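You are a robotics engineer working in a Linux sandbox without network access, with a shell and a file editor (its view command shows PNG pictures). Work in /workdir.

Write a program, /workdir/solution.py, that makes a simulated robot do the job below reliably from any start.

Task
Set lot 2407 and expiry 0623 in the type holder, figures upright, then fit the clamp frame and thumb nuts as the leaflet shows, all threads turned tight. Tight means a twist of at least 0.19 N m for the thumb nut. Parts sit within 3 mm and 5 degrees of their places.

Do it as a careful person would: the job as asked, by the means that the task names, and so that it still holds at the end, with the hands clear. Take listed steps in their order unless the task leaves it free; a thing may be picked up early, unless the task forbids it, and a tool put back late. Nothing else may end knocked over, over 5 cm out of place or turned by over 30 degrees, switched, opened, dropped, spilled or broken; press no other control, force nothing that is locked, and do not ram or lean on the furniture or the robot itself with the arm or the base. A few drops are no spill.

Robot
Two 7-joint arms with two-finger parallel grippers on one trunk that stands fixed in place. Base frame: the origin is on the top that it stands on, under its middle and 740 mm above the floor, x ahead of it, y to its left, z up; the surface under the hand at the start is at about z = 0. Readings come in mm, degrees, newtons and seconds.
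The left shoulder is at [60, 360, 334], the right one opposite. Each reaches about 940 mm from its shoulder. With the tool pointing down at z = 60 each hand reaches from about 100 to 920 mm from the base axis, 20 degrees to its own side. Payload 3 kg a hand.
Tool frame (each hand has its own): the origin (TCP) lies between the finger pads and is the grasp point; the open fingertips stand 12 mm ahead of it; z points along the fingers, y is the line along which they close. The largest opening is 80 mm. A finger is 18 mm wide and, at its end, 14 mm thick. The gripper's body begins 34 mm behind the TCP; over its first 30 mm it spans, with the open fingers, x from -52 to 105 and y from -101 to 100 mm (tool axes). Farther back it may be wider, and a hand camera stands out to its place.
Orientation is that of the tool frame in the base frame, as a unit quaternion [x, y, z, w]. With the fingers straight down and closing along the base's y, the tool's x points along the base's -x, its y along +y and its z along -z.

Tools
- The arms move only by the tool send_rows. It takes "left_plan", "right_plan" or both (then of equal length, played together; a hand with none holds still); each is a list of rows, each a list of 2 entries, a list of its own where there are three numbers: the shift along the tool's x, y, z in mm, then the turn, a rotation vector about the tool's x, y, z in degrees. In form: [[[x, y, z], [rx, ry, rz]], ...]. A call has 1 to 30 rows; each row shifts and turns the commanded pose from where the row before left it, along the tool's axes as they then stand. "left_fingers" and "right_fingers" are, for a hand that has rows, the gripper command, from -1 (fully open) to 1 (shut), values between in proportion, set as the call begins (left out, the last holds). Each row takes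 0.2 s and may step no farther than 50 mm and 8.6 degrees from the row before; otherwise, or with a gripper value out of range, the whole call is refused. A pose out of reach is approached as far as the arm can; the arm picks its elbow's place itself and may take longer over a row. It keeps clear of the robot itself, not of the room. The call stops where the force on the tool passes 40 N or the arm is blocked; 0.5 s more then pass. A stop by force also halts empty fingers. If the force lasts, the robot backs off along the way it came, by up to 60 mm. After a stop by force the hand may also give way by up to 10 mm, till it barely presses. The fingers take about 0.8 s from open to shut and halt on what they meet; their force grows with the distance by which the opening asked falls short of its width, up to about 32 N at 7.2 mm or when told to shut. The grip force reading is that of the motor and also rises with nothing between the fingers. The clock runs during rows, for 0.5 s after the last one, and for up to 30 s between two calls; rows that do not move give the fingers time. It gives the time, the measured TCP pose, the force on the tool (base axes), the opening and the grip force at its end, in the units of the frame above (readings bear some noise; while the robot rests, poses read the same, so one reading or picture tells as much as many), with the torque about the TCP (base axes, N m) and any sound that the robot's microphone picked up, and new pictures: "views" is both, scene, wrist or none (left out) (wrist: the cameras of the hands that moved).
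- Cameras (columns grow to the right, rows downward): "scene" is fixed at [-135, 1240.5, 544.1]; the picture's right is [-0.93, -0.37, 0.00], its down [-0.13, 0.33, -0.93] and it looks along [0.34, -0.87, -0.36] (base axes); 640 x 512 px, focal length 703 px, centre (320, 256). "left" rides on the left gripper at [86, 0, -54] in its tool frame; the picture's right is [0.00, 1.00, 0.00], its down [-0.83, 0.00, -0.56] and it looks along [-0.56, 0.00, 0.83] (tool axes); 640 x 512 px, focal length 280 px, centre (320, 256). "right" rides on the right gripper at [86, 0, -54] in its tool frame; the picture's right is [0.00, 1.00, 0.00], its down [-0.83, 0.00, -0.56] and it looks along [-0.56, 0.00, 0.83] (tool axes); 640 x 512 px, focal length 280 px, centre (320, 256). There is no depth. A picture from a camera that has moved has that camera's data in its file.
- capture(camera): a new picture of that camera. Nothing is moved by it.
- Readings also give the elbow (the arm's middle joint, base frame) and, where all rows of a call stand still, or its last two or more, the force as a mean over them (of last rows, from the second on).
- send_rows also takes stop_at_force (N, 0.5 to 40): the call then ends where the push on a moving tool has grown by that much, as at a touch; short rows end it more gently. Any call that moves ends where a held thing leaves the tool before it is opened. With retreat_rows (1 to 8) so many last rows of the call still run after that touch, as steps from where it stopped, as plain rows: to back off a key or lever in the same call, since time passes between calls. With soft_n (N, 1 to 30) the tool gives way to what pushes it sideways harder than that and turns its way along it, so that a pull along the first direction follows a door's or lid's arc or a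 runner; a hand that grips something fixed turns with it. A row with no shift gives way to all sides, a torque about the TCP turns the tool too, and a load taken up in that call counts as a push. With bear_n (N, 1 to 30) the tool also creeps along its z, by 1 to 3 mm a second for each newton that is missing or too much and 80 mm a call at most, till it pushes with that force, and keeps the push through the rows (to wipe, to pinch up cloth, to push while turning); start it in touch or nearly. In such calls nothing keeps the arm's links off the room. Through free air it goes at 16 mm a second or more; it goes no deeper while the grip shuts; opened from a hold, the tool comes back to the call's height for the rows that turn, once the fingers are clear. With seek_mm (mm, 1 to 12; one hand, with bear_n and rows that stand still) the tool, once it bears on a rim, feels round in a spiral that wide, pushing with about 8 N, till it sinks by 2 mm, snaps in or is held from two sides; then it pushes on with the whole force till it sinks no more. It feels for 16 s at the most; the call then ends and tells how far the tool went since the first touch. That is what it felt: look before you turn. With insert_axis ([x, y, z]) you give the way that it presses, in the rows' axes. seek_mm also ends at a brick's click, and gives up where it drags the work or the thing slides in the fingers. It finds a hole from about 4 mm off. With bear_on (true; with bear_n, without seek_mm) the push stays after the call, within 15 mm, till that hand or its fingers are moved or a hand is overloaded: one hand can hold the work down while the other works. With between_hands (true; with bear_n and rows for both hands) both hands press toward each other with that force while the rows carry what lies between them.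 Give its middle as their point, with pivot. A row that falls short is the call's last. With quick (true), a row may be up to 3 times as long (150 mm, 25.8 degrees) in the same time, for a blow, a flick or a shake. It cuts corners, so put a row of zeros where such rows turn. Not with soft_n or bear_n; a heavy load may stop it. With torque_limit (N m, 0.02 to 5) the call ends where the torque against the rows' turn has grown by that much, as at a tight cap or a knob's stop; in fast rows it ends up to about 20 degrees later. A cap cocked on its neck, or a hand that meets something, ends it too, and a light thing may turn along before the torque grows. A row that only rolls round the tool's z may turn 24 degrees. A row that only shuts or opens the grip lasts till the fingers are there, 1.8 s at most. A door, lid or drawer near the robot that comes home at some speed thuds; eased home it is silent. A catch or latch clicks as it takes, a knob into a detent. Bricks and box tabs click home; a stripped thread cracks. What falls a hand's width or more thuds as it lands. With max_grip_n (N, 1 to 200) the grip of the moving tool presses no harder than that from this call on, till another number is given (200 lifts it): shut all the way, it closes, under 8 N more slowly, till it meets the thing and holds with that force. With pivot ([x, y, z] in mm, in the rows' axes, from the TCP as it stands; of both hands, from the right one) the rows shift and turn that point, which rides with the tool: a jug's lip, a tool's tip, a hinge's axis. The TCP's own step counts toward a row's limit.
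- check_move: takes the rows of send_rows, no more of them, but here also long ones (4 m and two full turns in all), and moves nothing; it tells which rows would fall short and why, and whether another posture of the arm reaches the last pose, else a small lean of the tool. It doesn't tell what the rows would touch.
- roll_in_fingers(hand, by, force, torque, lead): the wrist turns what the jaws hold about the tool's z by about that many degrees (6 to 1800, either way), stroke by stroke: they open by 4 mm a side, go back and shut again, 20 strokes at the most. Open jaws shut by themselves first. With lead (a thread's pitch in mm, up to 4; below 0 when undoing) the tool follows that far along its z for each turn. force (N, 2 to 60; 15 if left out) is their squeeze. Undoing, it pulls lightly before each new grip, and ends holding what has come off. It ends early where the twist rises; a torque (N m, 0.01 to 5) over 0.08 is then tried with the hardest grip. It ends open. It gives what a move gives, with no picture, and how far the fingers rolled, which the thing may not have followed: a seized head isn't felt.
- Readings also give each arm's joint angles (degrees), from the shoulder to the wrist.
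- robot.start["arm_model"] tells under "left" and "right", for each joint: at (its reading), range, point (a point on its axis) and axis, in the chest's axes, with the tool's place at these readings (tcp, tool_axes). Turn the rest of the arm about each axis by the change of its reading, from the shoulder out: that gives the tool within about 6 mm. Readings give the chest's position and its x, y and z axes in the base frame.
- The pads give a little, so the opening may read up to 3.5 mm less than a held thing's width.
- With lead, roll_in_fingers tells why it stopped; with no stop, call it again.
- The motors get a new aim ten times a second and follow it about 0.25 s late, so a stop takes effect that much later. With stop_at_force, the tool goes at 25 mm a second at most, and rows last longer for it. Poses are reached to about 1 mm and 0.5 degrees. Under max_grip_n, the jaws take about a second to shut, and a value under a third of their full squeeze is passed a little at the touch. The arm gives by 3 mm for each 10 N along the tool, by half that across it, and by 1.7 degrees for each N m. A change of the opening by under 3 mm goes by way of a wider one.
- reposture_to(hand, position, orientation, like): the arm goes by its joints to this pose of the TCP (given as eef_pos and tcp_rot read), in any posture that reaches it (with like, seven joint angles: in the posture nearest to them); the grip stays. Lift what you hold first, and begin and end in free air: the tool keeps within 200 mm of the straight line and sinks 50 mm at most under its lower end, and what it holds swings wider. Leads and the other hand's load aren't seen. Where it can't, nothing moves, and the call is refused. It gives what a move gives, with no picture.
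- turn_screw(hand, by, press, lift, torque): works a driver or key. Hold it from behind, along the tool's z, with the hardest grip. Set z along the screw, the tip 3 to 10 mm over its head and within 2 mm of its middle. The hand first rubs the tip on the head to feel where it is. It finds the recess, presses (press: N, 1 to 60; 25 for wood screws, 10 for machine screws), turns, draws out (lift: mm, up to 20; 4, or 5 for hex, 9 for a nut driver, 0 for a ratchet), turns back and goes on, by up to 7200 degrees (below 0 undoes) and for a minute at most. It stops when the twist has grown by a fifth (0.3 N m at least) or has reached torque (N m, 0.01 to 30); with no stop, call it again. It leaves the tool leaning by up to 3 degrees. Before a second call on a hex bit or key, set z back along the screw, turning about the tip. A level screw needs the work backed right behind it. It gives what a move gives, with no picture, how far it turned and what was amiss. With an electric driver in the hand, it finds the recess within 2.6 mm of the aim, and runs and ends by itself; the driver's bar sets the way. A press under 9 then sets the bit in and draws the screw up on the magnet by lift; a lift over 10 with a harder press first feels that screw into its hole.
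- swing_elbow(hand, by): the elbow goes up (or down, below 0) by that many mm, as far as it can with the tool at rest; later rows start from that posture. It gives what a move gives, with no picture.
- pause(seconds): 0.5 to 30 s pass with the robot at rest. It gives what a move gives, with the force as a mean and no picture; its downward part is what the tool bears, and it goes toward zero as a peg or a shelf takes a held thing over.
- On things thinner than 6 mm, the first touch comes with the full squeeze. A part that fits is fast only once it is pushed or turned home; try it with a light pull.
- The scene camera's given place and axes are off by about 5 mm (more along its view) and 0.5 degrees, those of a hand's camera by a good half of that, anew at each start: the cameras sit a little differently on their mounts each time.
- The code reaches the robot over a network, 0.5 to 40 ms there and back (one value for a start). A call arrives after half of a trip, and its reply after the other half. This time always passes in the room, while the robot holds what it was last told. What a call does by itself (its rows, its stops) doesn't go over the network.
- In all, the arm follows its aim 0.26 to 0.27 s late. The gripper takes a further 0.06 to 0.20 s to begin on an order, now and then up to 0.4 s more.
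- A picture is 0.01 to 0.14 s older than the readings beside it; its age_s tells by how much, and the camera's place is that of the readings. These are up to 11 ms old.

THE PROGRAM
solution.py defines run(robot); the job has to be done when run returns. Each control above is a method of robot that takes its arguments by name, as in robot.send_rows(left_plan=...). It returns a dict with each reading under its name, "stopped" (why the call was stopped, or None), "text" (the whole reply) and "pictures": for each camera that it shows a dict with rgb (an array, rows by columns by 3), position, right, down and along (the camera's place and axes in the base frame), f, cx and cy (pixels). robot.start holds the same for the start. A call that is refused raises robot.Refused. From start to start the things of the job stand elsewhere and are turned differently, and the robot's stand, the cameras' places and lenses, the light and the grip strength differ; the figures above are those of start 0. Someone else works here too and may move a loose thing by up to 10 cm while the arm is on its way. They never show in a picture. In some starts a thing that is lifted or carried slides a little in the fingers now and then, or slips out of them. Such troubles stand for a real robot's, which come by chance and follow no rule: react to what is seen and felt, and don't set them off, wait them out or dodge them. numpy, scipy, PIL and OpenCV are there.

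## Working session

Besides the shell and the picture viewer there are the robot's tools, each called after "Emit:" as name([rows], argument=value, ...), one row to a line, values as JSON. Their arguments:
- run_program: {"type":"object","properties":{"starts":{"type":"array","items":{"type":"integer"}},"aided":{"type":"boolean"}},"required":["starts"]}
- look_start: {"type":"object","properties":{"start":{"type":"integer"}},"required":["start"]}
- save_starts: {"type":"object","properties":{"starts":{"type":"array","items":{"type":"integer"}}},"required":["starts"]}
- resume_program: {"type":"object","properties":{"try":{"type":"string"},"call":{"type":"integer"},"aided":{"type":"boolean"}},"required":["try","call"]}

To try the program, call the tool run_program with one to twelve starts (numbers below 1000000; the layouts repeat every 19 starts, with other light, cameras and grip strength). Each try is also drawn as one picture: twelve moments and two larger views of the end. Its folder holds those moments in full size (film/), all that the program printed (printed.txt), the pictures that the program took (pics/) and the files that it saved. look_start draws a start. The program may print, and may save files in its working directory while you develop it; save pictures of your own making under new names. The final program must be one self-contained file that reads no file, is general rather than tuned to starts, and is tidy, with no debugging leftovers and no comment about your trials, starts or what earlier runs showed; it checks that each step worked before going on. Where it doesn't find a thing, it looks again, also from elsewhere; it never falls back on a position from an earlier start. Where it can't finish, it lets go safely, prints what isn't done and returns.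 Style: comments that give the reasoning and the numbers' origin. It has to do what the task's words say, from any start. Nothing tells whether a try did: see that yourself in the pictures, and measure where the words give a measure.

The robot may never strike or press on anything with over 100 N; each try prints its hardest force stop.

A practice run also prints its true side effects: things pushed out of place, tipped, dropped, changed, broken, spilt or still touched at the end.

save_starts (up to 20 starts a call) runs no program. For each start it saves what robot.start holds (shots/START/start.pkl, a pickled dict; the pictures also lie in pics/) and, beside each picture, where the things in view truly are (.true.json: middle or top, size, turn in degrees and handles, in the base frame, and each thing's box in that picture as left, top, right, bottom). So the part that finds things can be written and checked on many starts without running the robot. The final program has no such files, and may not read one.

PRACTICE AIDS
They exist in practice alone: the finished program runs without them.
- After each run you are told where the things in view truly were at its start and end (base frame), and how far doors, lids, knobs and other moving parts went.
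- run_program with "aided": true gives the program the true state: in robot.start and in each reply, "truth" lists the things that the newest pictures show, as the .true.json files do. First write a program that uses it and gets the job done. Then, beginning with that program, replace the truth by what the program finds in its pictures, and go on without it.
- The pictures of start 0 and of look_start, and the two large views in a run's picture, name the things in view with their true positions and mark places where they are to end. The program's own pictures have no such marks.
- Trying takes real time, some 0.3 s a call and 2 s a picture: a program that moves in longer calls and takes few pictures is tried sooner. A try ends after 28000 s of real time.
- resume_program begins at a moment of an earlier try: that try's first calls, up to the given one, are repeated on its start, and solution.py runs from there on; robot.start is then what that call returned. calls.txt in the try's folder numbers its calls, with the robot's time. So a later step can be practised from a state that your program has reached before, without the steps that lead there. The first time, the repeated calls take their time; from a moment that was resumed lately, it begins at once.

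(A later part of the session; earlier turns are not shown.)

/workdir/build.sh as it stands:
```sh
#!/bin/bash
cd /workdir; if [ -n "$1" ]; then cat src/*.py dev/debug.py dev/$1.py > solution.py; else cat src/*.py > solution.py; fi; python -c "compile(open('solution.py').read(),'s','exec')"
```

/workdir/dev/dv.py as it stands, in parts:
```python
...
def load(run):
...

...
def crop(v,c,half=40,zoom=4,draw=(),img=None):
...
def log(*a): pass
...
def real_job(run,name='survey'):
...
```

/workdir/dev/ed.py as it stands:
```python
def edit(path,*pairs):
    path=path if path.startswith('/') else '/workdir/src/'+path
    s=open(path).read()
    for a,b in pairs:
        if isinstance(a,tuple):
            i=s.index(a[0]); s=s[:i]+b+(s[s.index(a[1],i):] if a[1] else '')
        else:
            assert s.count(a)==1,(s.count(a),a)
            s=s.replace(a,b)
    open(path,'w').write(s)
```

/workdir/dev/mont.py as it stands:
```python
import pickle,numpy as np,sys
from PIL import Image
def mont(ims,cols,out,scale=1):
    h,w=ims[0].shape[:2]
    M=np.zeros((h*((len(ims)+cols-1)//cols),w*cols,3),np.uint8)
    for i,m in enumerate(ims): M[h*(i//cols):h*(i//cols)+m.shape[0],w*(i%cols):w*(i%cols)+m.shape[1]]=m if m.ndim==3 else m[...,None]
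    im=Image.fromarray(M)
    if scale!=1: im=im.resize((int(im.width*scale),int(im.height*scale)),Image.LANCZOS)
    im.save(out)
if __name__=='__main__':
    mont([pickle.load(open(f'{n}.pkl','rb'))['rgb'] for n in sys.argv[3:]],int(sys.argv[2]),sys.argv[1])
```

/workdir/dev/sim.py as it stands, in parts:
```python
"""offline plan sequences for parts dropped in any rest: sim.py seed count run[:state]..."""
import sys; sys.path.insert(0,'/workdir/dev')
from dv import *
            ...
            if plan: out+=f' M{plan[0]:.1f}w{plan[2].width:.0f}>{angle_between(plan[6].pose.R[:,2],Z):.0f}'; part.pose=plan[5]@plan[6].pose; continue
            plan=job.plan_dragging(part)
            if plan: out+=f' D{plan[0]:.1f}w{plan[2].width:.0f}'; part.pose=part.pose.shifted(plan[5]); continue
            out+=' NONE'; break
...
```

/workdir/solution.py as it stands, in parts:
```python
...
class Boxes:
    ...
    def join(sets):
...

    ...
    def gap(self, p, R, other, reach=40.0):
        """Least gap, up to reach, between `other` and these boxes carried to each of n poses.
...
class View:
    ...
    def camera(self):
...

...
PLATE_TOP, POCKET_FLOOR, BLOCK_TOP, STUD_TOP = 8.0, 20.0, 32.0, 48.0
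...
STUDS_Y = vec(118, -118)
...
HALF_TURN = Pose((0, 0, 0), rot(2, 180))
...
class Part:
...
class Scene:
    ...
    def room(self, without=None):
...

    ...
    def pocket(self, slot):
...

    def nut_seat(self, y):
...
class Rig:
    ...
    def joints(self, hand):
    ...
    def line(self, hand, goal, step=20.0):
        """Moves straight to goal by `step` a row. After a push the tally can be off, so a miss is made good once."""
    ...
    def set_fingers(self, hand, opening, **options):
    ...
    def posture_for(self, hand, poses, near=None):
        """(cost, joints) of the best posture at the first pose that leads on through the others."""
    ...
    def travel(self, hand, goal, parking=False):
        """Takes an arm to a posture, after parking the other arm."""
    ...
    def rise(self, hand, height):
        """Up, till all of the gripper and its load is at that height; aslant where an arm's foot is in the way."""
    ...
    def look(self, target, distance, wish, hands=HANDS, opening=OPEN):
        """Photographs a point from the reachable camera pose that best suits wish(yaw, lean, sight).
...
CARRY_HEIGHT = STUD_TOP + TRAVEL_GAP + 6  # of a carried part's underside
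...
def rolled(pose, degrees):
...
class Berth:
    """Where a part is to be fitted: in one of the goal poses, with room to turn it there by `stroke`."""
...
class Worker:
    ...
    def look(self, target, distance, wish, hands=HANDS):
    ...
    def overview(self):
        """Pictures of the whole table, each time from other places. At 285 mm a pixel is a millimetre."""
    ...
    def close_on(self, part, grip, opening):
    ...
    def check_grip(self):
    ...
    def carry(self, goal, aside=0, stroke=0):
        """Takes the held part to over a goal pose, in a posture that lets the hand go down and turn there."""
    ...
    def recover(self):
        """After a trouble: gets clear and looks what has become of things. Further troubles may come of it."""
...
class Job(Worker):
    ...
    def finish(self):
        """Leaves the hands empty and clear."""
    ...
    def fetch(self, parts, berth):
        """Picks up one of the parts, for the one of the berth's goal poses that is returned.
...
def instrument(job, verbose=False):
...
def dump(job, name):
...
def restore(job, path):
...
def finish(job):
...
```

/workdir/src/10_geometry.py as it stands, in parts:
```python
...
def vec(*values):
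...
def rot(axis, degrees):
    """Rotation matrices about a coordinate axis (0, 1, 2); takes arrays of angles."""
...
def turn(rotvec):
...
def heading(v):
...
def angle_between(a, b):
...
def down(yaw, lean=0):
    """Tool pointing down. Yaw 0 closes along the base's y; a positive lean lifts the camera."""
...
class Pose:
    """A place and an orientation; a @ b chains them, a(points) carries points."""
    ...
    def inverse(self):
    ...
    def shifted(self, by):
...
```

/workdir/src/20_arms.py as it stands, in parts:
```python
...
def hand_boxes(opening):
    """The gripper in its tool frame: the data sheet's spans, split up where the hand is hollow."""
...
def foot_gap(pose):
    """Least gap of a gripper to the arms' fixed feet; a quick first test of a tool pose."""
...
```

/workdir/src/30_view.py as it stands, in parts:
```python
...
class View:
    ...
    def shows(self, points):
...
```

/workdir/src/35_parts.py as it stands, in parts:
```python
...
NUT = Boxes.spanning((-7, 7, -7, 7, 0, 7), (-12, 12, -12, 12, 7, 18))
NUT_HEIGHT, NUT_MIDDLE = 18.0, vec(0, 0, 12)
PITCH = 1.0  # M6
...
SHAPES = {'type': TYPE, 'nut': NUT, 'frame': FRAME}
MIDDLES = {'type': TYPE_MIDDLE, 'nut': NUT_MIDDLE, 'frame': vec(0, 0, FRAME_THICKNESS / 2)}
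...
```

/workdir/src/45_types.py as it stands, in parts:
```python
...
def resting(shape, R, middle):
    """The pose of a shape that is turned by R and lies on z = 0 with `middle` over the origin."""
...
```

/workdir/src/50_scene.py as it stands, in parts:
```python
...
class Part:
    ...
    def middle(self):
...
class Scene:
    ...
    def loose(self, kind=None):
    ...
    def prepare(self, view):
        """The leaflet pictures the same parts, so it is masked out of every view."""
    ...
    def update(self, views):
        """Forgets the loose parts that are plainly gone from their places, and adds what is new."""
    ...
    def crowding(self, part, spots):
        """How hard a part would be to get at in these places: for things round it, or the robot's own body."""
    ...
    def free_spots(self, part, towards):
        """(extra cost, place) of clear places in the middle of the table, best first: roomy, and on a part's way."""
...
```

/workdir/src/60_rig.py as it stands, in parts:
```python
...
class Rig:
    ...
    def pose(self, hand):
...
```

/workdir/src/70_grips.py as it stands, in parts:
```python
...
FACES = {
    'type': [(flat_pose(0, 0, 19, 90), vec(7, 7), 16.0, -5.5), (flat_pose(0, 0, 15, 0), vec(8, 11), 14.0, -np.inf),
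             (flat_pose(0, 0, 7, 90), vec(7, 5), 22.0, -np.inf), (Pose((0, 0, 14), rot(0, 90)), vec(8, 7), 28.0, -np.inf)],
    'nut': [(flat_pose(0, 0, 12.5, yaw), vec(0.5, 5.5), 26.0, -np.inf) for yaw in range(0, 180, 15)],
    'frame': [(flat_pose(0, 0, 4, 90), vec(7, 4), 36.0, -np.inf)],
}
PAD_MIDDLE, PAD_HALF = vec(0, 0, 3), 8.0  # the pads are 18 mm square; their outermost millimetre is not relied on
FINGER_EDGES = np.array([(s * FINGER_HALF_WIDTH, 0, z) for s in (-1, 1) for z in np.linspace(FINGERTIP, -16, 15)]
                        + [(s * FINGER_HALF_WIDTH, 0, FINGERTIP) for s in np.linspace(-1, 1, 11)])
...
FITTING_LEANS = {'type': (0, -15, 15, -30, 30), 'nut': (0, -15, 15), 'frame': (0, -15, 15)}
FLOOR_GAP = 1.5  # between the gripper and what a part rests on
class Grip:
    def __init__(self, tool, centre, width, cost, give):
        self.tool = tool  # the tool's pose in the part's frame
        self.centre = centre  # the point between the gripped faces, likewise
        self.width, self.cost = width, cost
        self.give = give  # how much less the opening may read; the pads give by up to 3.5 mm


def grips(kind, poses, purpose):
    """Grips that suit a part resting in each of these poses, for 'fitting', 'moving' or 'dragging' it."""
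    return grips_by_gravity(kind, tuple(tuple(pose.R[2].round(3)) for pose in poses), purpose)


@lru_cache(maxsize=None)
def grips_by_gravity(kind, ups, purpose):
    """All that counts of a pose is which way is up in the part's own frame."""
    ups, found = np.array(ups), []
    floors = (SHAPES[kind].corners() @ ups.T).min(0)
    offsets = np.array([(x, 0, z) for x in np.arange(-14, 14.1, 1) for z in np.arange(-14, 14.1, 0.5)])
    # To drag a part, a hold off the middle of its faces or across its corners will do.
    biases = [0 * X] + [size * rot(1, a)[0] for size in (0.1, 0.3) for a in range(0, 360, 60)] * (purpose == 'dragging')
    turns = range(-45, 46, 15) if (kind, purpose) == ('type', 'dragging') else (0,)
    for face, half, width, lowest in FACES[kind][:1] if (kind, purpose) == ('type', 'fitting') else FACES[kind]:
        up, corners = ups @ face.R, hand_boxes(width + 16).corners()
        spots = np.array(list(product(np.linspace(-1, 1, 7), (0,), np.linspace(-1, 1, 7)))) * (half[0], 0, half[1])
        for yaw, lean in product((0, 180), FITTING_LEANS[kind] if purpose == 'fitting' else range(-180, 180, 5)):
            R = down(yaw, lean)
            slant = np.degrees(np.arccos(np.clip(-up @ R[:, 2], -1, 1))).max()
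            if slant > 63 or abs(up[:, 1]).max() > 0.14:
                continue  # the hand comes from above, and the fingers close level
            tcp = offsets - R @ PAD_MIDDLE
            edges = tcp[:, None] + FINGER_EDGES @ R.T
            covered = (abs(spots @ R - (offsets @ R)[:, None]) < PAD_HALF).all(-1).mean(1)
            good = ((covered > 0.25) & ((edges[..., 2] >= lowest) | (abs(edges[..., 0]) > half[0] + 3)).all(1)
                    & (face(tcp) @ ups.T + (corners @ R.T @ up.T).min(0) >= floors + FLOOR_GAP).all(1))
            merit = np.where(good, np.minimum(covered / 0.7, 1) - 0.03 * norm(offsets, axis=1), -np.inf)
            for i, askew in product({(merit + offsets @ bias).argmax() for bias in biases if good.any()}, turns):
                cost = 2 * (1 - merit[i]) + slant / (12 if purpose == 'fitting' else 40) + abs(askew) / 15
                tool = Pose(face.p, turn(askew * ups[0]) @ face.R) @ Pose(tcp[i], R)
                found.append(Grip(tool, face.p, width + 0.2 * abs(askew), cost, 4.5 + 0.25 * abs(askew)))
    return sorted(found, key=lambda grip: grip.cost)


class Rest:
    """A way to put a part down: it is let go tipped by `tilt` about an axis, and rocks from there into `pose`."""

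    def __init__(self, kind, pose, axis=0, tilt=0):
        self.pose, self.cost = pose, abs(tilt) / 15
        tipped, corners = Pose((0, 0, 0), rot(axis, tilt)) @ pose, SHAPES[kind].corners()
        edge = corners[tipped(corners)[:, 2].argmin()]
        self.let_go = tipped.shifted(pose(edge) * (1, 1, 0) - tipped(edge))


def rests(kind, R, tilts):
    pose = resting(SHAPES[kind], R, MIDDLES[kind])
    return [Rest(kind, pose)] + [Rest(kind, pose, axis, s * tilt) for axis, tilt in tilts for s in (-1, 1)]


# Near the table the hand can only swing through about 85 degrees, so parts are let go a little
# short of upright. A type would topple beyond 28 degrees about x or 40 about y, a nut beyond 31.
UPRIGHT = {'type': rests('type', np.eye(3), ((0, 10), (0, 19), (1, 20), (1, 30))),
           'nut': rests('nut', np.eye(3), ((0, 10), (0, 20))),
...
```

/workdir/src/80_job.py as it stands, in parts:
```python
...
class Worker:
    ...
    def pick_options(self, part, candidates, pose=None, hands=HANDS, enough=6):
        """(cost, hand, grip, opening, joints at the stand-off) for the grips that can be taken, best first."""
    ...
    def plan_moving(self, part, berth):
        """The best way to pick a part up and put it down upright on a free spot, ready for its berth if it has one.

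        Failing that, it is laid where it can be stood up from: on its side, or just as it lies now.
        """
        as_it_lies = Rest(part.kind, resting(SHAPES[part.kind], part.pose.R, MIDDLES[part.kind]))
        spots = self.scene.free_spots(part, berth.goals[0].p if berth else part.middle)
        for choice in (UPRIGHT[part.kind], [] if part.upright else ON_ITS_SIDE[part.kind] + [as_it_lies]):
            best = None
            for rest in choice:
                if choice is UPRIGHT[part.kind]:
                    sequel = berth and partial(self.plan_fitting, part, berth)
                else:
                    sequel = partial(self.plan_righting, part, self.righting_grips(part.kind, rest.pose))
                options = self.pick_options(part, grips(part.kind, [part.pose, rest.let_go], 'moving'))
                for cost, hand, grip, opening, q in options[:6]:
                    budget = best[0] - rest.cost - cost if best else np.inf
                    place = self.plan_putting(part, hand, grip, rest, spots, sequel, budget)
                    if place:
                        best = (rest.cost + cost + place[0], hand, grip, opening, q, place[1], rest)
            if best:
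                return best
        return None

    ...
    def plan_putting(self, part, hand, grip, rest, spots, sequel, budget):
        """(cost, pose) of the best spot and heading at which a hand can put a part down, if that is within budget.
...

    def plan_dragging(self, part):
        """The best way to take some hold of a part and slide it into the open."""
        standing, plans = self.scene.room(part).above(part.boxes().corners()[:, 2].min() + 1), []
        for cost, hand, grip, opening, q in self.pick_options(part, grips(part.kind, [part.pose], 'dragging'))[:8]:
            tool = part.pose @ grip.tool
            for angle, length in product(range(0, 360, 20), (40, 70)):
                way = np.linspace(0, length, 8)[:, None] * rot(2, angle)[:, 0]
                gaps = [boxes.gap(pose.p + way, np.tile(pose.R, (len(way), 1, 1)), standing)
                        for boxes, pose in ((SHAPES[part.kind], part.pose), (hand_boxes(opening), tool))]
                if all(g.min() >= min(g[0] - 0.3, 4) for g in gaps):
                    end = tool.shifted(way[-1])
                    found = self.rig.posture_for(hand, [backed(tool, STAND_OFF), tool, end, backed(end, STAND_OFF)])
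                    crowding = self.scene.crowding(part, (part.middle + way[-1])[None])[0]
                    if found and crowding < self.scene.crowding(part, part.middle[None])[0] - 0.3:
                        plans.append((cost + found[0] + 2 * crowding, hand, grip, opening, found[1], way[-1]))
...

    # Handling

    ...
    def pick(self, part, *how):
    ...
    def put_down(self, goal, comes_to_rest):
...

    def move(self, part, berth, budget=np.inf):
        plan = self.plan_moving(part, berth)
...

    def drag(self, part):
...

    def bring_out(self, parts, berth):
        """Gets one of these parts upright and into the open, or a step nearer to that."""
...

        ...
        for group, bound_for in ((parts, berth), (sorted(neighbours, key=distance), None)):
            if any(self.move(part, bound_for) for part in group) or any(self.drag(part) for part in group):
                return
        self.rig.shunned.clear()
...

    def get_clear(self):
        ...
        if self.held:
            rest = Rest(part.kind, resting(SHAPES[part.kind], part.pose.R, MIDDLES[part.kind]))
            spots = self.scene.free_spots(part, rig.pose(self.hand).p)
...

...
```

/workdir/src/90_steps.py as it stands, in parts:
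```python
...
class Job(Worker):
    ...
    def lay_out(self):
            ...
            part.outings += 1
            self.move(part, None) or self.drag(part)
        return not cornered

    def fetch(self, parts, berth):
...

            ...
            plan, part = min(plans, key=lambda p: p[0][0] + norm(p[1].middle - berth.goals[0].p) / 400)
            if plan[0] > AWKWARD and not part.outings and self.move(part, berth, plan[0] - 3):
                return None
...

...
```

```bash
cd /workdir && cp -r src /tmp/src_before_salvage && cat > /tmp/e3.py <<'EOF'
import sys; sys.path.insert(0,'/workdir/dev')
from ed import edit
edit('70_grips.py',
 (("def grips(kind, poses, purpose):", "class Rest:"), '''def grips(kind, poses, purpose):
    """Grips that suit a part resting in each of these poses, for 'fitting' or for 'moving' it."""
    return grips_by_gravity(kind, tuple(tuple(pose.R[2].round(3)) for pose in poses), purpose)


@lru_cache(maxsize=None)
def grips_by_gravity(kind, ups, purpose):
    """All that counts of a pose is which way is up in the part's own frame."""
    ups, found = np.array(ups), []
    floors = (SHAPES[kind].corners() @ ups.T).min(0)
    offsets = np.array([(x, 0, z) for x in np.arange(-14, 14.1, 1) for z in np.arange(-14, 14.1, 0.5)])
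    for face, half, width, lowest in FACES[kind][:1] if (kind, purpose) == ('type', 'fitting') else FACES[kind]:
        up, corners = ups @ face.R, hand_boxes(width + 16).corners()
        spots = np.array(list(product(np.linspace(-1, 1, 7), (0,), np.linspace(-1, 1, 7)))) * (half[0], 0, half[1])
        for yaw, lean in product((0, 180), FITTING_LEANS[kind] if purpose == 'fitting' else range(-180, 180, 5)):
            R = down(yaw, lean)
            slant = np.degrees(np.arccos(np.clip(-up @ R[:, 2], -1, 1))).max()
            if slant > 63 or abs(up[:, 1]).max() > 0.14:
                continue  # the hand comes from above, and the fingers close level
            tcp = offsets - R @ PAD_MIDDLE
            edges = tcp[:, None] + FINGER_EDGES @ R.T
            covered = (abs(spots @ R - (offsets @ R)[:, None]) < PAD_HALF).all(-1).mean(1)
            good = ((covered > 0.25) & ((edges[..., 2] >= lowest) | (abs(edges[..., 0]) > half[0] + 3)).all(1)
                    & (face(tcp) @ ups.T + (corners @ R.T @ up.T).min(0) >= floors + FLOOR_GAP).all(1))
            merit = np.where(good, np.minimum(covered / 0.7, 1) - 0.03 * norm(offsets, axis=1), -np.inf)
            if good.any():
                cost = 2 * (1 - merit.max()) + slant / (12 if purpose == 'fitting' else 40)
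                found.append(Grip(face @ Pose(tcp[merit.argmax()], R), face.p, width, cost))
    return sorted(found, key=lambda grip: grip.cost)


def rough_grips(part, random):
    """A sample of ways just to get a part between the pads, however it lies: also askew or off its middle."""
    found = []
    for _ in range(2000):
        yaw, lean = random.uniform(-180, 180), random.uniform(-60, 60) * random.random() ** 0.5
        outline, centre = SHAPES[part.kind].corners(), MIDDLES[part.kind]
        if part.kind == 'frame':  # across it, anywhere along its length
            yaw, centre = heading(part.pose.R[:, 1]) + random.choice((0, 180)), centre + random.uniform(-120, 120) * Y
        elif part.kind == 'nut':
            outline = NUT_OUTLINE
        R = down(yaw, lean)
        across = (outline - centre) @ part.pose.R.T @ R[:, 1]
        off_pad = vec(random.uniform(-7, 7), -(across.max() + across.min()) / 2, random.uniform(0, 7))
        tool = part.pose.inverse() @ Pose(part.pose(centre) - R @ (PAD_MIDDLE + off_pad), R)
        cost = (norm(off_pad) + np.ptp(across)) / 4 + abs(lean) / 30 + abs(centre[1]) / 30
        found.append(Grip(tool, centre, np.ptp(across) + 2, cost, give=np.ptp(across) - 3))
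    return sorted(found, key=lambda grip: grip.cost)


'''),
 ("    def __init__(self, tool, centre, width, cost, give):", "    def __init__(self, tool, centre, width, cost, give=4.5):"),
 (("class Rest:", "# Near the table"), '''class Rest:
    """A way to put a part down: it is let go tipped by a rotation vector, and rocks from there into `pose`."""

    def __init__(self, kind, R, tip=0 * X):
        self.pose, self.cost = resting(SHAPES[kind], R, MIDDLES[kind]), norm(tip) / 15
        tipped, corners = Pose((0, 0, 0), turn(tip)) @ self.pose, SHAPES[kind].corners()
        edge = corners[tipped(corners)[:, 2].argmin()]
        self.let_go = tipped.shifted(self.pose(edge) * (1, 1, 0) - tipped(edge))


def rests(kind, R, *tips):
    return [Rest(kind, R)] + [Rest(kind, R, s * tip) for tip in tips for s in (-1, 1)]


'''),
 (("UPRIGHT = {", None), """UPRIGHT = {'type': rests('type', np.eye(3), 10 * X, 19 * X, 20 * Y, 30 * Y),
           'nut': rests('nut', np.eye(3), 10 * X, 20 * X),
           'frame': rests('frame', np.eye(3))}
# The halfway house for a part that is upside down.
ON_ITS_SIDE = {'type': [rest for spin, tip in ((90 * X, 25 * X), (102 * Y, 15 * Y)) for s in (-1, 1)
                        for rest in rests('type', turn(s * spin), tip)],
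               'nut': rests('nut', rot(0, 90), 16 * X),
               'frame': []}


"""))
edit('35_parts.py', ("NUT_HEIGHT, NUT_MIDDLE =", "NUT_OUTLINE = np.concatenate([r * rot(2, range(0, 360, 15))[:, 0] + z * Z for r, z in ((7, 0), (13, 7), (13, 18))])\nNUT_HEIGHT, NUT_MIDDLE ="))
edit('80_job.py',
 ("""        as_it_lies = Rest(part.kind, resting(SHAPES[part.kind], part.pose.R, MIDDLES[part.kind]))
""", ""),
 ("ON_ITS_SIDE[part.kind] + [as_it_lies]", "ON_ITS_SIDE[part.kind] + [Rest(part.kind, part.pose.R)]"),
 (("    def plan_dragging(self, part):", "    # Handling"), '''    def plan_salvaging(self, part):
        """Like plan_moving, for a part that is cornered or leans on something: any hold, and down as it falls."""
        scene, up = self.scene, part.pose.R[:, 2]
        # A frame on its edge topples beyond 13 degrees.
        rest = Rest(part.kind, part.pose.R, 18 * np.cross(up, Z) * (part.kind == 'frame'))
        spots = [(cost, spot) for cost, spot in scene.free_spots(part, part.middle)
                 if part.kind == 'frame' or np.diff(scene.crowding(part, np.array([spot, part.middle])))[0] > 0.3]
        for option in self.pick_options(part, rough_grips(part, self.rig.random)) if spots else ():
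            place = self.plan_putting(part, *option[1:3], rest, spots, None, np.inf)
            if place:
                return *option, place[1], rest
        return None

'''),
 (("    def move(self, part, berth, budget=np.inf):", "    def bring_out"), '''    def move(self, part, plan, budget=np.inf):
        """Carries out a plan to put a part elsewhere, if there is one within budget."""
        log('move plan', part.kind, part.figure, part.middle, part.pose.R[:, 2], plan and (round(plan[0], 1), plan[1], round(plan[2].width), 'ROUGH' * (plan[2].give != 4.5), plan[5].p, [round(angle_between((p @ plan[2].tool).R[:, 2], -Z)) for p in (part.pose, plan[5] @ plan[6].let_go)], round(angle_between(plan[6].let_go.R[:, 2], Z))))
        if not plan or plan[0] > budget:
            return False
        self.pick(part, *plan[1:5])
        place, rest = plan[5:]
        part.outings += 1
        self.put_down(place @ rest.let_go, place @ rest.pose)
        return True

'''),
 ("""            if any(self.move(part, bound_for) for part in group) or any(self.drag(part) for part in group):
""", """            if (any(self.move(part, self.plan_moving(part, bound_for)) for part in group)
                    or any(self.move(part, self.plan_salvaging(part)) for part in group)):
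"""),
 ("rest = Rest(part.kind, resting(SHAPES[part.kind], part.pose.R, MIDDLES[part.kind]))", "rest = Rest(part.kind, part.pose.R)"))
edit('90_steps.py',
 ("self.move(part, None) or self.drag(part)", "self.move(part, self.plan_moving(part, None) or self.plan_salvaging(part))"),
 ("self.move(part, berth, plan[0] - 3)", "self.move(part, self.plan_moving(part, berth), plan[0] - 3)"))
edit('/workdir/dev/sim.py', ("""            plan=job.plan_dragging(part)
            if plan: out+=f' D{plan[0]:.1f}w{plan[2].width:.0f}'; part.pose=part.pose.shifted(plan[5]); continue""", """            plan=job.plan_salvaging(part)
            if plan: out+=f' S{plan[0]:.1f}w{plan[2].width:.0f}'; part.pose=plan[5]@plan[6].pose; continue"""))
EOF
python /tmp/e3.py; cat > /tmp/d2.py <<'EOF'
import sys; sys.path.insert(0,'/workdir/dev')
from dv import *
import time
job=real_job('026_start63'); sc=job.scene
part=min(sc.loose('nut'),key=lambda p:p.middle[0]); print(part.middle)
for k in range(4):
    t=time.time(); p=job.plan_salvaging(part)
    print(p and (p[0],p[1],p[2].width,(p[2].tool.inverse()(p[2].centre)-PAD_MIDDLE),angle_between(p[2].tool.R[:,2],-Z),p[3],p[5].p), time.time()-t)
EOF
python /tmp/d2.py; grep -a 'drag plan' runs/026_start63/log.txt
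(timeout 500 python dev/sim.py 1 14 031_start64:half 031_start70:half > /tmp/s1.txt &  timeout 500 python dev/sim.py 2 14 031_start75:nut1 026_start63 > /tmp/s2.txt; wait); cat /tmp/s1.txt /tmp/s2.txt | grep ' S\|NONE\|LOOP\|Error'
```

```text
[ 128.2  -257.74   12.  ]
None 0.4336843490600586
(np.float64(19.09434257845288), 'left', np.float64(27.971813235167502), array([-6.82, -0.  ,  6.68]), np.float64(25.49886234430993), np.float64(33.9718132351675), array([220.,  15.,   0.])) 0.45812392234802246
None 0.36020350456237793
None 0.4341733455657959
drag plan nut None [ 128.2  -257.74   12.  ] (np.float64(17.9), 'left', 26.0, array([-35.  ,  60.62,   0.  ]), 35)
031_start64:half type narrow [ 49 -98  10] S9.2w33 M5.0w14>0 F1.1 (6s)
031_start64:half nut tilt [ 46 -18  13] S8.4w29 M2.7w26>0 F1.0 (4s)
031_start64:half nut rim [118  41  12] S6.4w21 M1.1w26>90 M3.2w26>0 F1.0 (4s)
031_start64:half nut inv [ 69 -53   6] S8.7w28 M3.7w26>90 M4.1w26>0 F1.0 (13s)
031_start70:half type head [30 38 21] S8.0w28 M6.0w22>90 M6.5w22>0 F2.9 (18s)
031_start70:half nut inv [-41   3  14] S8.9w28 M5.0w26>90 M3.8w26>0 F1.0 (13s)
031_start70:half nut inv [ 39 208   6] S8.9w28 S12.6w28 M6.3w26>90 M3.9w26>0 F0.9 (18s)
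031_start75:nut1 nut rim [ 80 154  12] S7.1w22 M4.2w26>0 F1.0 (2s)
031_start75:nut1 nut inv [ 27 173   6] S8.5w28 M6.3w26>90 M3.2w26>0 F0.9 (16s)
026_start63 type head [ -56 -139   13] NONE (0s)
026_start63 nut inv [124  26   6] S8.6w28 M5.4w26>90 M3.1w26>0 F1.9 (13s)
026_start63 type head [-36 -48  21] S7.7w22 M4.0w14>102 M5.3w14>0 F1.1 (7s)
026_start63 nut inv [106  50   6] S8.9w28 M3.7w26>90 M3.9w26>0 F1.1 (12s)
```

```bash
cd /workdir && cat > /tmp/d2.py <<'EOF'
import sys; sys.path.insert(0,'/workdir/dev')
from dv import *
import time
job=real_job('026_start63'); sc=job.scene
part=min(sc.loose('nut'),key=lambda p:p.middle[0]); print(part.middle, sc.holder.p)
out=[]
for k in range(30):
    out+=job.pick_options(part,rough_grips(part,job.rig.random),enough=100)
print(len(out))
for o in sorted(out,key=lambda o:o[0])[:25]:
    g=o[2]; T=part.pose@g.tool
    print(round(o[0],1),round(g.cost,1),o[1],(g.tool.inverse()(g.centre)-PAD_MIDDLE),round(angle_between(T.R[:,2],-Z)),round(heading(T.R[:,1])),round(o[3]),round(foot_gap(T)),T.R[:,2])
EOF
python /tmp/d2.py
```

```text
[ 128.2  -257.74   12.  ] [ 209.99 -199.94    0.  ]
10
18.9 9.7 left [ 5.33 -0.    6.96] 32 -19 44 27 [-0.17 -0.5  -0.85]
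19.1 9.7 left [-6.82 -0.    6.68] 25 -12 34 29 [-0.09 -0.42 -0.9 ]
19.3 9.4 left [ 2.66 -0.    6.85] 32 -8 38 27 [-0.08 -0.52 -0.85]
19.3 9.9 left [ 5.76 -0.    6.93] 35 -10 38 28 [-0.09 -0.56 -0.82]
19.3 9.0 left [-1.36 -0.    6.2 ] 28 -11 38 27 [-0.09 -0.47 -0.88]
19.7 9.6 left [ 6.19 -0.    5.47] 33 -19 44 26 [-0.18 -0.51 -0.84]
19.9 9.5 left [-6.69 -0.    5.78] 25 -7 38 27 [-0.05 -0.42 -0.91]
20.3 9.5 left [3.86 0.   6.7 ] 33 -3 38 27 [-0.03 -0.55 -0.84]
20.4 9.9 left [ 6.27 -0.    6.49] 33 -12 38 26 [-0.12 -0.54 -0.84]
24.3 9.5 right [-6.69 -0.    5.78] 25 -7 38 27 [-0.05 -0.42 -0.91]
```

```bash
cd /workdir && cat > /tmp/e4.py <<'EOF'
import sys; sys.path.insert(0,'/workdir/dev')
from ed import edit
edit('70_grips.py',
 (("def rough_grips(part, random):", "class Rest:"), '''def rough_grips(part):
    """Ways just to get a part between the pads, however it lies: also askew, or with the pads' corners."""
    outline = NUT_OUTLINE if part.kind == 'nut' else SHAPES[part.kind].corners()
    yaws, stations, found = range(0, 360, 10), (0,), []
    if part.kind == 'frame':  # across it, anywhere along its length
        yaws, stations = heading(part.pose.R[:, 1]) + vec(0, 180), range(-120, 121, 20)
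    for yaw, lean, station in product(yaws, range(-60, 61, 10), stations):
        R, centre = down(yaw, lean), MIDDLES[part.kind] + station * Y
        across = (outline - centre) @ part.pose.R.T @ R[:, 1]
        for x, z in product((0, -6, 6), (0, 4, 8)):
            tcp = part.pose(centre) - R @ (PAD_MIDDLE + (x, -(across.max() + across.min()) / 2, z))
            cost = (np.hypot(x, z) + np.ptp(across)) / 4 + (abs(lean) + abs(station)) / 30
            found.append(Grip(part.pose.inverse() @ Pose(tcp, R), centre, np.ptp(across) + 2, cost, np.ptp(across) - 3))
    return sorted(found, key=lambda grip: grip.cost)


'''))
edit('80_job.py', ("rough_grips(part, self.rig.random)", "rough_grips(part)"))
EOF
python /tmp/e4.py; sed -i 's/range(30)/range(1)/; s/rough_grips(part,job.rig.random)/rough_grips(part)/' /tmp/d2.py; time python /tmp/d2.py
```

```text
[ 128.2  -257.74   12.  ] [ 209.99 -199.94    0.  ]
3
17.3 9.5 left [-0. -0.  8.] 30 -20 38 30 [-0.17 -0.47 -0.87]
18.4 9.5 left [-0. -0.  8.] 30 -10 38 28 [-0.09 -0.49 -0.87]
20.2 9.5 left [-0.  0.  8.] 30 0 38 26 [-0.   -0.5  -0.87]
real	0m2.283s
user	0m2.400s
sys	0m0.076s
```

```bash
cd /workdir && sed -i 's/for x, z in product((0, -6, 6), (0, 4, 8)):/for x, z in product((0, -6, 6), (0, 4, 7.5, 10)):/' src/70_grips.py && cat > dev/resume.py <<'EOF'
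"""resume.py RUN TAG name : builds dev/<name>.py for a resume from that state and prints the call number"""
import sys,pickle,os
run,tag,name=sys.argv[1:4]
d=pickle.load(open(f'/workdir/runs/{run}/state_{tag}.pkl','rb'))
calls=[l.split() for l in open(f'/workdir/runs/{run}/calls.txt')]
n=[int(c[0]) for c in calls if abs(float(c[1])-d['t'])<0.051]
os.system(f'cd /workdir && ./build.sh {name}')
open('/workdir/solution.py','a').write(f"\nSTATE = '/workdir/runs/{run}/state_{tag}.pkl'\n"+'\n'.join(sys.argv[4:])+'\n')
print(run,'call',n)
EOF
cat > dev/drops.py <<'EOF'
SEED = 0
def run(robot):
    job = Job(robot); instrument(job); restore(job, STATE); rig, sc = job.rig, job.scene
    rng = np.random.default_rng(SEED); count = [0]
    NAMES = {'type': 'figure', 'nut': 'thumb nut', 'frame': 'clamp frame'}
    def record(kind, place, how):
        first = len(_VIEWS); dump(job, f'drop{count[0]}')
        views = job.look(place, 230, lambda yaw, lean, sight: abs(lean - 25) / 12)
        views += job.look(place, 200, lambda yaw, lean, sight: abs(angle_between(sight, views[0].camera.R[:, 2]) - 35) / 8 + abs(lean - 10) / 20)
        def found():
            T = [t for v in _VIEWS[first:] for t in v['truth'] if NAMES[kind] in t['name']]
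            T = [t for t in T if all(norm(p.middle - t['centre']) > 8 for p in sc.parts if p.kind == kind)]
            return min(T, key=lambda t: norm(place - t['centre']), default=None)
        if not found(): job.overview()
        t = found()
        log('DROP', count[0], kind, how, first, len(_VIEWS), t and (sc.holder.inverse()(np.array(t['centre'], float)).round(), t['yaw'], t['tilt']))
        pickle.dump(dict(kind=kind, how=how, first=first, last=len(_VIEWS), truth=t, place=place), open(f'drop{count[0]}.pkl', 'wb')); count[0] += 1
        if t:
            R = rot(2, t['yaw'] + 90) @ rot(1, 90 * (kind == 'frame' and 50 < t['tilt'] < 130))
            part = Part(kind, Pose(np.array(t['centre']) - R @ MIDDLES[kind], R)); sc.parts.append(part)
            return part
    def blind(part):
        G = rough_grips(part)
        for g in G: g.width = max(g.width, 31); g.give = g.width - 4
        for k in range(2):
            options = job.pick_options(part, G)
            if not options: return False
            _, hand, grip, opening, q = options[0]
            try:
                rig.travel(hand, q); rig.set_fingers(hand, opening); job.close_on(part, grip, opening); rig.rise(hand, CARRY_HEIGHT); job.check_grip(); return True
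            except Trouble as e:
                log('blind failed', e); job.held = rig.load = None; rig.set_fingers(hand, 50); rig.rise(hand, CARRY_HEIGHT)
                if part not in sc.parts: sc.parts.append(part)
        return False
    def drop(goal, how):
        kind, hand = job.held.kind, job.hand
        if how in ('beside', 'over'):
            job.carry(goal, sc.holder.R @ vec(30, 0, 0) * (how == 'beside'))
            if how == 'over': rig.line(hand, rig.aims[hand].shifted(vec(*rng.normal(0, 1.5, 2), -rng.uniform(0, 15))), 8)
        else:
            for _ in range(50):
                xy = {'near': lambda: (rng.uniform(-50, 60), rng.uniform(-150, 150)), 'far': lambda: (rng.uniform(60, 190), rng.uniform(-300, 330))}[how]()
                tool = Pose(sc.holder((*xy, rng.uniform(95, 160))), down(rng.uniform(-180, 180), rng.uniform(-25, 25)))
                e = rig.posture_for(hand, [tool], rig.joints(hand))
                if e and e[0] < 4 and rig.outline(40).gap(tool.p[None], tool.R[None], sc.room())[0] > 20: break
            rig.travel(hand, e[1])
        place = rig.pose(hand).p * (1, 1, 0)
        rig.set_fingers(hand, 70); job.held = rig.load = None; rig.rise(hand, CARRY_HEIGHT + 30)
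        return record(kind, place, how)
    def series(parts, berth, first, hows):
        goal = None
        for _ in range(4):
            try: goal = goal or job.fetch([p for p in parts if p in sc.parts], berth)
            except Trouble as e: log('TROUBLE', e); job.recover()
        if not goal: return
        part = drop(goal, first)
        for how in hows:
            if not part or not blind(part): return
            part = drop(goal, how if part.kind != 'frame' or abs(job.grip.centre[1]) < 30 else 'far')
    try:
        if 'half' in STATE:
            for k, part in enumerate([p for p in sc.loose('type') if p.figure]):
                series([part], Berth(rig, 'type', [sc.pocket(4 + k % 2), sc.pocket(4 + k % 2) @ HALF_TURN]), ('beside', 'over')[k % 2], ('near', 'over', 'far'))
        elif 'frame' in STATE:
            seat = sc.holder.shifted(BLOCK_TOP * Z)
            series(sc.loose('frame'), Berth(rig, 'frame', [seat, seat @ HALF_TURN]), 'beside', ('over', 'near', 'beside', 'far', 'near', 'far'))
        else:
            for k, part in enumerate(sc.loose('nut')):
                seat = sc.nut_seat(STUDS_Y[k % 2])
                series([part], Berth(rig, 'nut', [rolled(seat, a) for a in range(0, 360, 30)]), ('beside', 'over')[k % 2], ('near', 'far', 'beside', 'near', 'over', 'far', 'near', 'far'))
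    except Exception: log(traceback.format_exc()); print('EXCEPTION')
    finish(job)
EOF
python dev/resume.py 031_start64 nut1 drops
```

```text
031_start64 call [246]
```

Emit:
resume_program(try="031_start64", call=246, aided=true)

```text
start 64: the program ran to its end; ended at 877 s after 249 calls; force stops 1, the hardest at 40 N; side effects: none; picture: runs/032_start64/film.png
truly, at the start (base frame, mm): figure two type middle [363.0, 167.0, 14.0], turned -132.0 degrees; figure zero type middle [457.0, 54.0, 14.0], turned 124.0 degrees; figure seven type middle [395.0, -17.0, 14.0], turned 52.0 degrees; figure zero type middle [538.0, 301.0, 14.0], turned -170.0 degrees; figure six type middle [392.0, 59.0, 14.0], turned -50.0 degrees; figure two type middle [448.0, 307.0, 14.0], turned 176.0 degrees; blue clamp frame middle [299.0, -244.0, 18.0], turned -82.0 degrees; thumb nut middle [380.0, -64.0, 9.0], turned 147.0 degrees; thumb nut middle [409.0, -268.0, 9.0], turned 79.0 degrees; figure one type middle [390.0, 341.0, 22.0], turned -90.0 degrees; figure eight type middle [340.0, 245.0, 22.0], turned -90.0 degrees; type board middle [365.0, 325.0, 7.0], turned -90.0 degrees; figure five type middle [340.0, 341.0, 22.0], turned -90.0 degrees; code leaflet middle [605.0, 48.0, 133.0], turned -91.0 degrees; type brush middle [635.0, 570.0, 17.0], turned -100.0 degrees; frame rest middle [299.0, -244.0, 7.0], turned -82.0 degrees
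truly, at the end (base frame, mm): figure two type middle [260.0, 122.0, 34.0], turned -90.0 degrees; figure four type middle [260.0, 103.0, 34.0], turned -90.0 degrees; figure zero type middle [260.0, 84.0, 34.0], turned 90.0 degrees; figure seven type middle [260.0, 66.0, 34.0], turned -90.0 degrees; figure zero type middle [260.0, 35.0, 34.0], turned 90.0 degrees; figure six type middle [260.0, 16.0, 34.0], turned -90.0 degrees; figure two type middle [260.0, -3.0, 34.0], turned -91.0 degrees; figure three type middle [260.0, -23.0, 34.0], turned -90.0 degrees; blue clamp frame middle [260.0, 49.0, 36.0], turned -90.0 degrees; thumb nut middle [9.0, -4.0, 13.0], turned 50.0 degrees; thumb nut middle [457.0, 40.0, 9.0], turned 92.0 degrees; figure eight type middle [340.0, 245.0, 22.0], turned -90.0 degrees; figure five type middle [340.0, 341.0, 22.0], turned -90.0 degrees; type board middle [365.0, 325.0, 7.0], turned -90.0 degrees; figure one type middle [390.0, 341.0, 22.0], turned -90.0 degrees; frame rest middle [299.0, -244.0, 7.0], turned -82.0 degrees
```

```bash
cd /workdir && grep -a 'DROP\|blind\|TROUBLE\|Error' runs/032_start64/log.txt | cut -c1-200; cat > dev/drv.py <<'EOF'
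from dv import *
def drops(*runs):
    for run in runs:
        V=load(run)
        for k in range(99):
            f=f'/workdir/runs/{run}/drop{k}.pkl'
            if not os.path.exists(f): break
            d=pickle.load(open(f,'rb')); job=real_job(run,f'drop{k}'); V[0].mounts.update(job.rig.mounts)
            if d['truth']:
                d.update(name=f'{run}/{k}',job=job,views=[job.scene.prepare(v) for v in V[d['first']:d['last']]],centre=np.array(d['truth']['centre'],float))
                yield d
                for v in d['views']: v.layers={}
EOF
cat > /tmp/v1.py <<'EOF'
import sys; sys.path.insert(0,'/workdir/dev')
from drv import *
ims=[]
for d in drops(*sys.argv[3:]):
    vs=[v for v in d['views'] if v.shows(d['centre'])][:2]
    for v in (vs+d['views'])[:2]:
        im=crop(v,d['centre'],int(sys.argv[1]),int(sys.argv[2])); cv2.putText(im,f"{d['name'].split('/')[1]} t{d['truth']['tilt']} z{d['centre'][2]:.0f}",(3,14),0,.45,(255,0,0),1); ims.append(im)
mont(ims,max(2,1300//ims[0].shape[0]//2*2),'/tmp/m.png')
EOF
python /tmp/v1.py 40 2 032_start64
```

```text
DROP 0 nut beside 1 3 (array([180., -89.,  13.]), 160.0, 90)
DROP 1 nut near 3 5 (array([  74., -102.,   11.]), 137.0, 50)
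DROP 2 nut far 5 7 (array([136., 104.,  13.]), -109.0, 90)
DROP 3 nut beside 7 9 (array([ 58., 118.,  11.]), -158.0, 50)
DROP 4 nut near 9 11 (array([ 206., -158.,    9.]), -88.0, 180)
DROP 5 nut over 11 13 (array([ -6., 114.,  54.]), -86.0, 153)
DROP 6 nut far 13 15 (array([  95., -184.,   13.]), -19.0, 90)
DROP 7 nut near 15 17 (array([211.,  68.,  11.]), 83.0, 51)
DROP 8 nut far 17 19 (array([197., -10.,   9.]), 92.0, 180)
DROP 9 nut over 20 22 (array([   0., -118.,   55.]), 115.0, 0)
blind failed stopped in row 3 (right hand): the force on the tool passed its limit at 40 N (the readings are from after the stop); the commanded pose is now the measured one
DROP 10 nut near 22 24 (array([239., 145.,  11.]), 64.0, 40)
DROP 11 nut far 24 26 (array([ 67., 132.,   9.]), -176.0, 180)
DROP 12 nut beside 26 28 (array([  63., -117.,   13.]), -59.0, 90)
DROP 13 nut near 28 30 (array([-251.,  -54.,   13.]), 50.0, 90)
```

View /tmp/m.png

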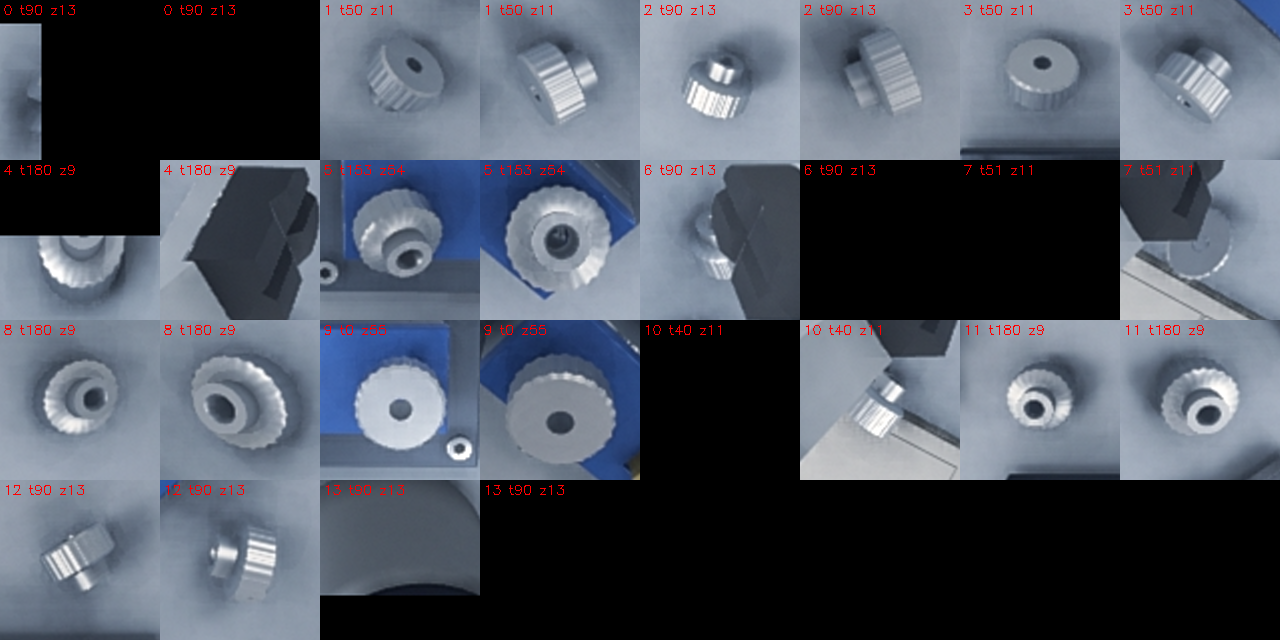

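```bash
cd /workdir && python dev/resume.py 031_start64 frame drops
```

```text
031_start64 call [228]
```

Emit:
resume_program(try="031_start64", call=228, aided=true)

```text
start 64: the program ran to its end; ended at 508 s after 60 calls; force stops 2, the hardest at 40 N; side effects: none; picture: runs/033_start64/film.png
truly, at the start (base frame, mm): figure two type middle [363.0, 167.0, 14.0], turned -132.0 degrees; figure zero type middle [457.0, 54.0, 14.0], turned 124.0 degrees; figure seven type middle [395.0, -17.0, 14.0], turned 52.0 degrees; figure zero type middle [538.0, 301.0, 14.0], turned -170.0 degrees; figure six type middle [392.0, 59.0, 14.0], turned -50.0 degrees; figure two type middle [448.0, 307.0, 14.0], turned 176.0 degrees; blue clamp frame middle [299.0, -244.0, 18.0], turned -82.0 degrees; thumb nut middle [380.0, -64.0, 9.0], turned 147.0 degrees; thumb nut middle [409.0, -268.0, 9.0], turned 79.0 degrees; figure one type middle [390.0, 341.0, 22.0], turned -90.0 degrees; figure eight type middle [340.0, 245.0, 22.0], turned -90.0 degrees; type board middle [365.0, 325.0, 7.0], turned -90.0 degrees; figure five type middle [340.0, 341.0, 22.0], turned -90.0 degrees; code leaflet middle [605.0, 48.0, 133.0], turned -91.0 degrees; type brush middle [635.0, 570.0, 17.0], turned -100.0 degrees; frame rest middle [299.0, -244.0, 7.0], turned -82.0 degrees
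truly, at the end (base frame, mm): figure two type middle [260.0, 122.0, 34.0], turned -90.0 degrees; figure four type middle [260.0, 103.0, 34.0], turned -90.0 degrees; figure zero type middle [260.0, 84.0, 34.0], turned 90.0 degrees; figure seven type middle [260.0, 66.0, 34.0], turned -90.0 degrees; figure zero type middle [260.0, 35.0, 34.0], turned 90.0 degrees; figure six type middle [260.0, 16.0, 34.0], turned -90.0 degrees; figure two type middle [260.0, -3.0, 34.0], turned -91.0 degrees; figure three type middle [260.0, -23.0, 34.0], turned -90.0 degrees; blue clamp frame middle [260.0, 49.0, 36.0], turned -90.0 degrees; thumb nut middle [380.0, -64.0, 9.0], turned 147.0 degrees; thumb nut middle [409.0, -268.0, 9.0], turned 79.0 degrees; figure eight type middle [340.0, 245.0, 22.0], turned -90.0 degrees; type board middle [365.0, 325.0, 7.0], turned -90.0 degrees; frame rest middle [299.0, -244.0, 7.0], turned -82.0 degrees; code leaflet middle [605.0, 48.0, 133.0], turned -91.0 degrees
```

```bash
cd /workdir && grep -a 'DROP\|blind\|TROUBLE\|Error\|limit' runs/033_start64/log.txt | cut -c1-200; python /tmp/v1.py 160 1 033_start64
```

```text
DROP 0 frame beside 1 3 (array([108.,   2.,  14.]), -89.0, 4)
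DROP 1 frame over 3 5 (array([ 0., -1., 36.]), -90.0, 0)
#234 t492.2 send_rows {} p [260.   49.3  40. ] F [-0.6  0.1 -0.3] T [ 0.04  0.22 -0.03] gap 35.7 | stops so far: 1, the hardest at 40 N stopped in row 3 (left hand): the force on the tool passed its l
blind failed stopped in row 3 (left hand): the force on the tool passed its limit at 40 N (the readings are from after the stop); the commanded pose is now the measured one
#242 t505.4 send_rows {} p [259.9  48.6  39. ] F [0.  0.3 1.7] T [ 0.07  0.32 -0.02] gap 35.9 | stops so far: 2, the hardest at 40 N stopped in row 3 (left hand): the force on the tool passed its limi
blind failed stopped in row 3 (left hand): the force on the tool passed its limit at 40 N (the readings are from after the stop); the commanded pose is now the measured one
```

View /tmp/m.png

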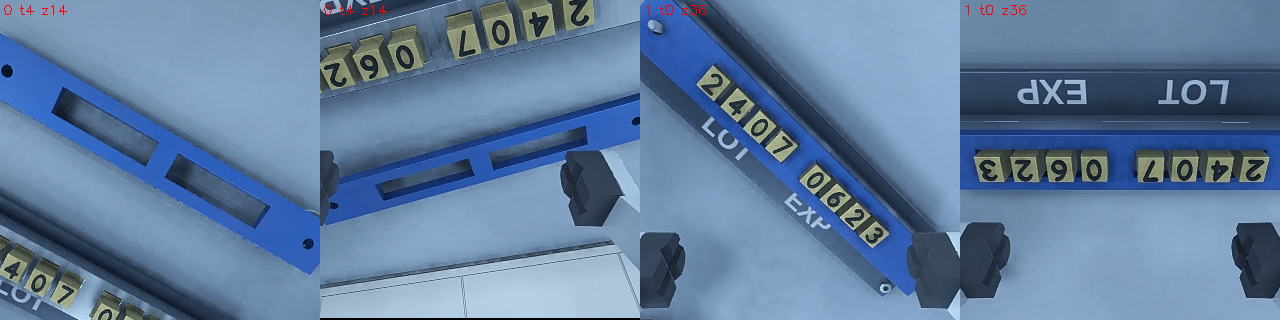

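```bash
cd /workdir && python - <<'EOF'
import sys; sys.path.insert(0,'/workdir/dev')
from ed import edit
edit('/workdir/dev/drops.py',
("vec(*rng.normal(0, 1.5, 2), -rng.uniform(0, 15))), 8)", "vec(*rng.normal(0, 1.5, 2), -rng.uniform(0, 15)) + (kind == 'frame') * rng.uniform(6, 20) * rng.choice((-1, 1)) * X), 8)"),
("'beside', ('over', 'near', 'beside', 'far', 'near', 'far'))", "'beside', ('near', 'beside', 'over', 'far', 'near', 'beside', 'far', 'over', 'near', 'beside', 'far', 'near'))"))
EOF
python dev/resume.py 031_start64 frame drops SEED=1
```

```text
031_start64 call [228]
```

Emit:
resume_program(try="031_start64", call=228, aided=true)

```text
start 64: the program ran to its end; ended at 549 s after 85 calls; force stops 0; side effects: none; picture: runs/034_start64/film.png
truly, at the start (base frame, mm): figure two type middle [363.0, 167.0, 14.0], turned -132.0 degrees; figure zero type middle [457.0, 54.0, 14.0], turned 124.0 degrees; figure seven type middle [395.0, -17.0, 14.0], turned 52.0 degrees; figure zero type middle [538.0, 301.0, 14.0], turned -170.0 degrees; figure six type middle [392.0, 59.0, 14.0], turned -50.0 degrees; figure two type middle [448.0, 307.0, 14.0], turned 176.0 degrees; blue clamp frame middle [299.0, -244.0, 18.0], turned -82.0 degrees; thumb nut middle [380.0, -64.0, 9.0], turned 147.0 degrees; thumb nut middle [409.0, -268.0, 9.0], turned 79.0 degrees; figure one type middle [390.0, 341.0, 22.0], turned -90.0 degrees; figure eight type middle [340.0, 245.0, 22.0], turned -90.0 degrees; type board middle [365.0, 325.0, 7.0], turned -90.0 degrees; figure five type middle [340.0, 341.0, 22.0], turned -90.0 degrees; code leaflet middle [605.0, 48.0, 133.0], turned -91.0 degrees; type brush middle [635.0, 570.0, 17.0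], turned -100.0 degrees; frame rest middle [299.0, -244.0, 7.0], turned -82.0 degrees
truly, at the end (base frame, mm): figure two type middle [260.0, 122.0, 34.0], turned -90.0 degrees; figure four type middle [260.0, 103.0, 34.0], turned -90.0 degrees; figure zero type middle [260.0, 84.0, 34.0], turned 90.0 degrees; figure seven type middle [260.0, 66.0, 34.0], turned -90.0 degrees; figure zero type middle [260.0, 35.0, 34.0], turned 90.0 degrees; figure six type middle [260.0, 16.0, 34.0], turned -90.0 degrees; figure two type middle [260.0, -3.0, 34.0], turned -91.0 degrees; figure three type middle [260.0, -23.0, 34.0], turned -90.0 degrees; blue clamp frame middle [195.0, 47.0, 4.0], turned -90.0 degrees; thumb nut middle [384.0, -64.0, 9.0], turned 147.0 degrees; thumb nut middle [409.0, -268.0, 9.0], turned 79.0 degrees; figure eight type middle [340.0, 245.0, 22.0], turned -90.0 degrees; frame rest middle [299.0, -244.0, 7.0], turned -82.0 degrees; type board middle [365.0, 325.0, 7.0], turned -90.0 degrees; figure five type middle [340.0, 341.0, 22.0], turned -90.0 degrees; code leaflet middle [605.0, 48.0, 133.0], turned -91.0 degrees
```

```bash
cd /workdir && grep -a 'DROP\|blind\|TROUBLE\|Error\|limit' runs/034_start64/log.txt | cut -c1-200; python /tmp/v1.py 160 1 034_start64
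```

```text
DROP 0 frame beside 1 3 (array([80., -2.,  4.]), -95.0, 180)
DROP 1 frame near 3 5 (array([ 13., 237.,  14.]), -168.0, 4)
DROP 2 frame beside 5 7 (array([84.,  4.,  4.]), -87.0, 180)
DROP 3 frame over 7 9 (array([-65.,  -3.,   4.]), -90.0, 0)
```

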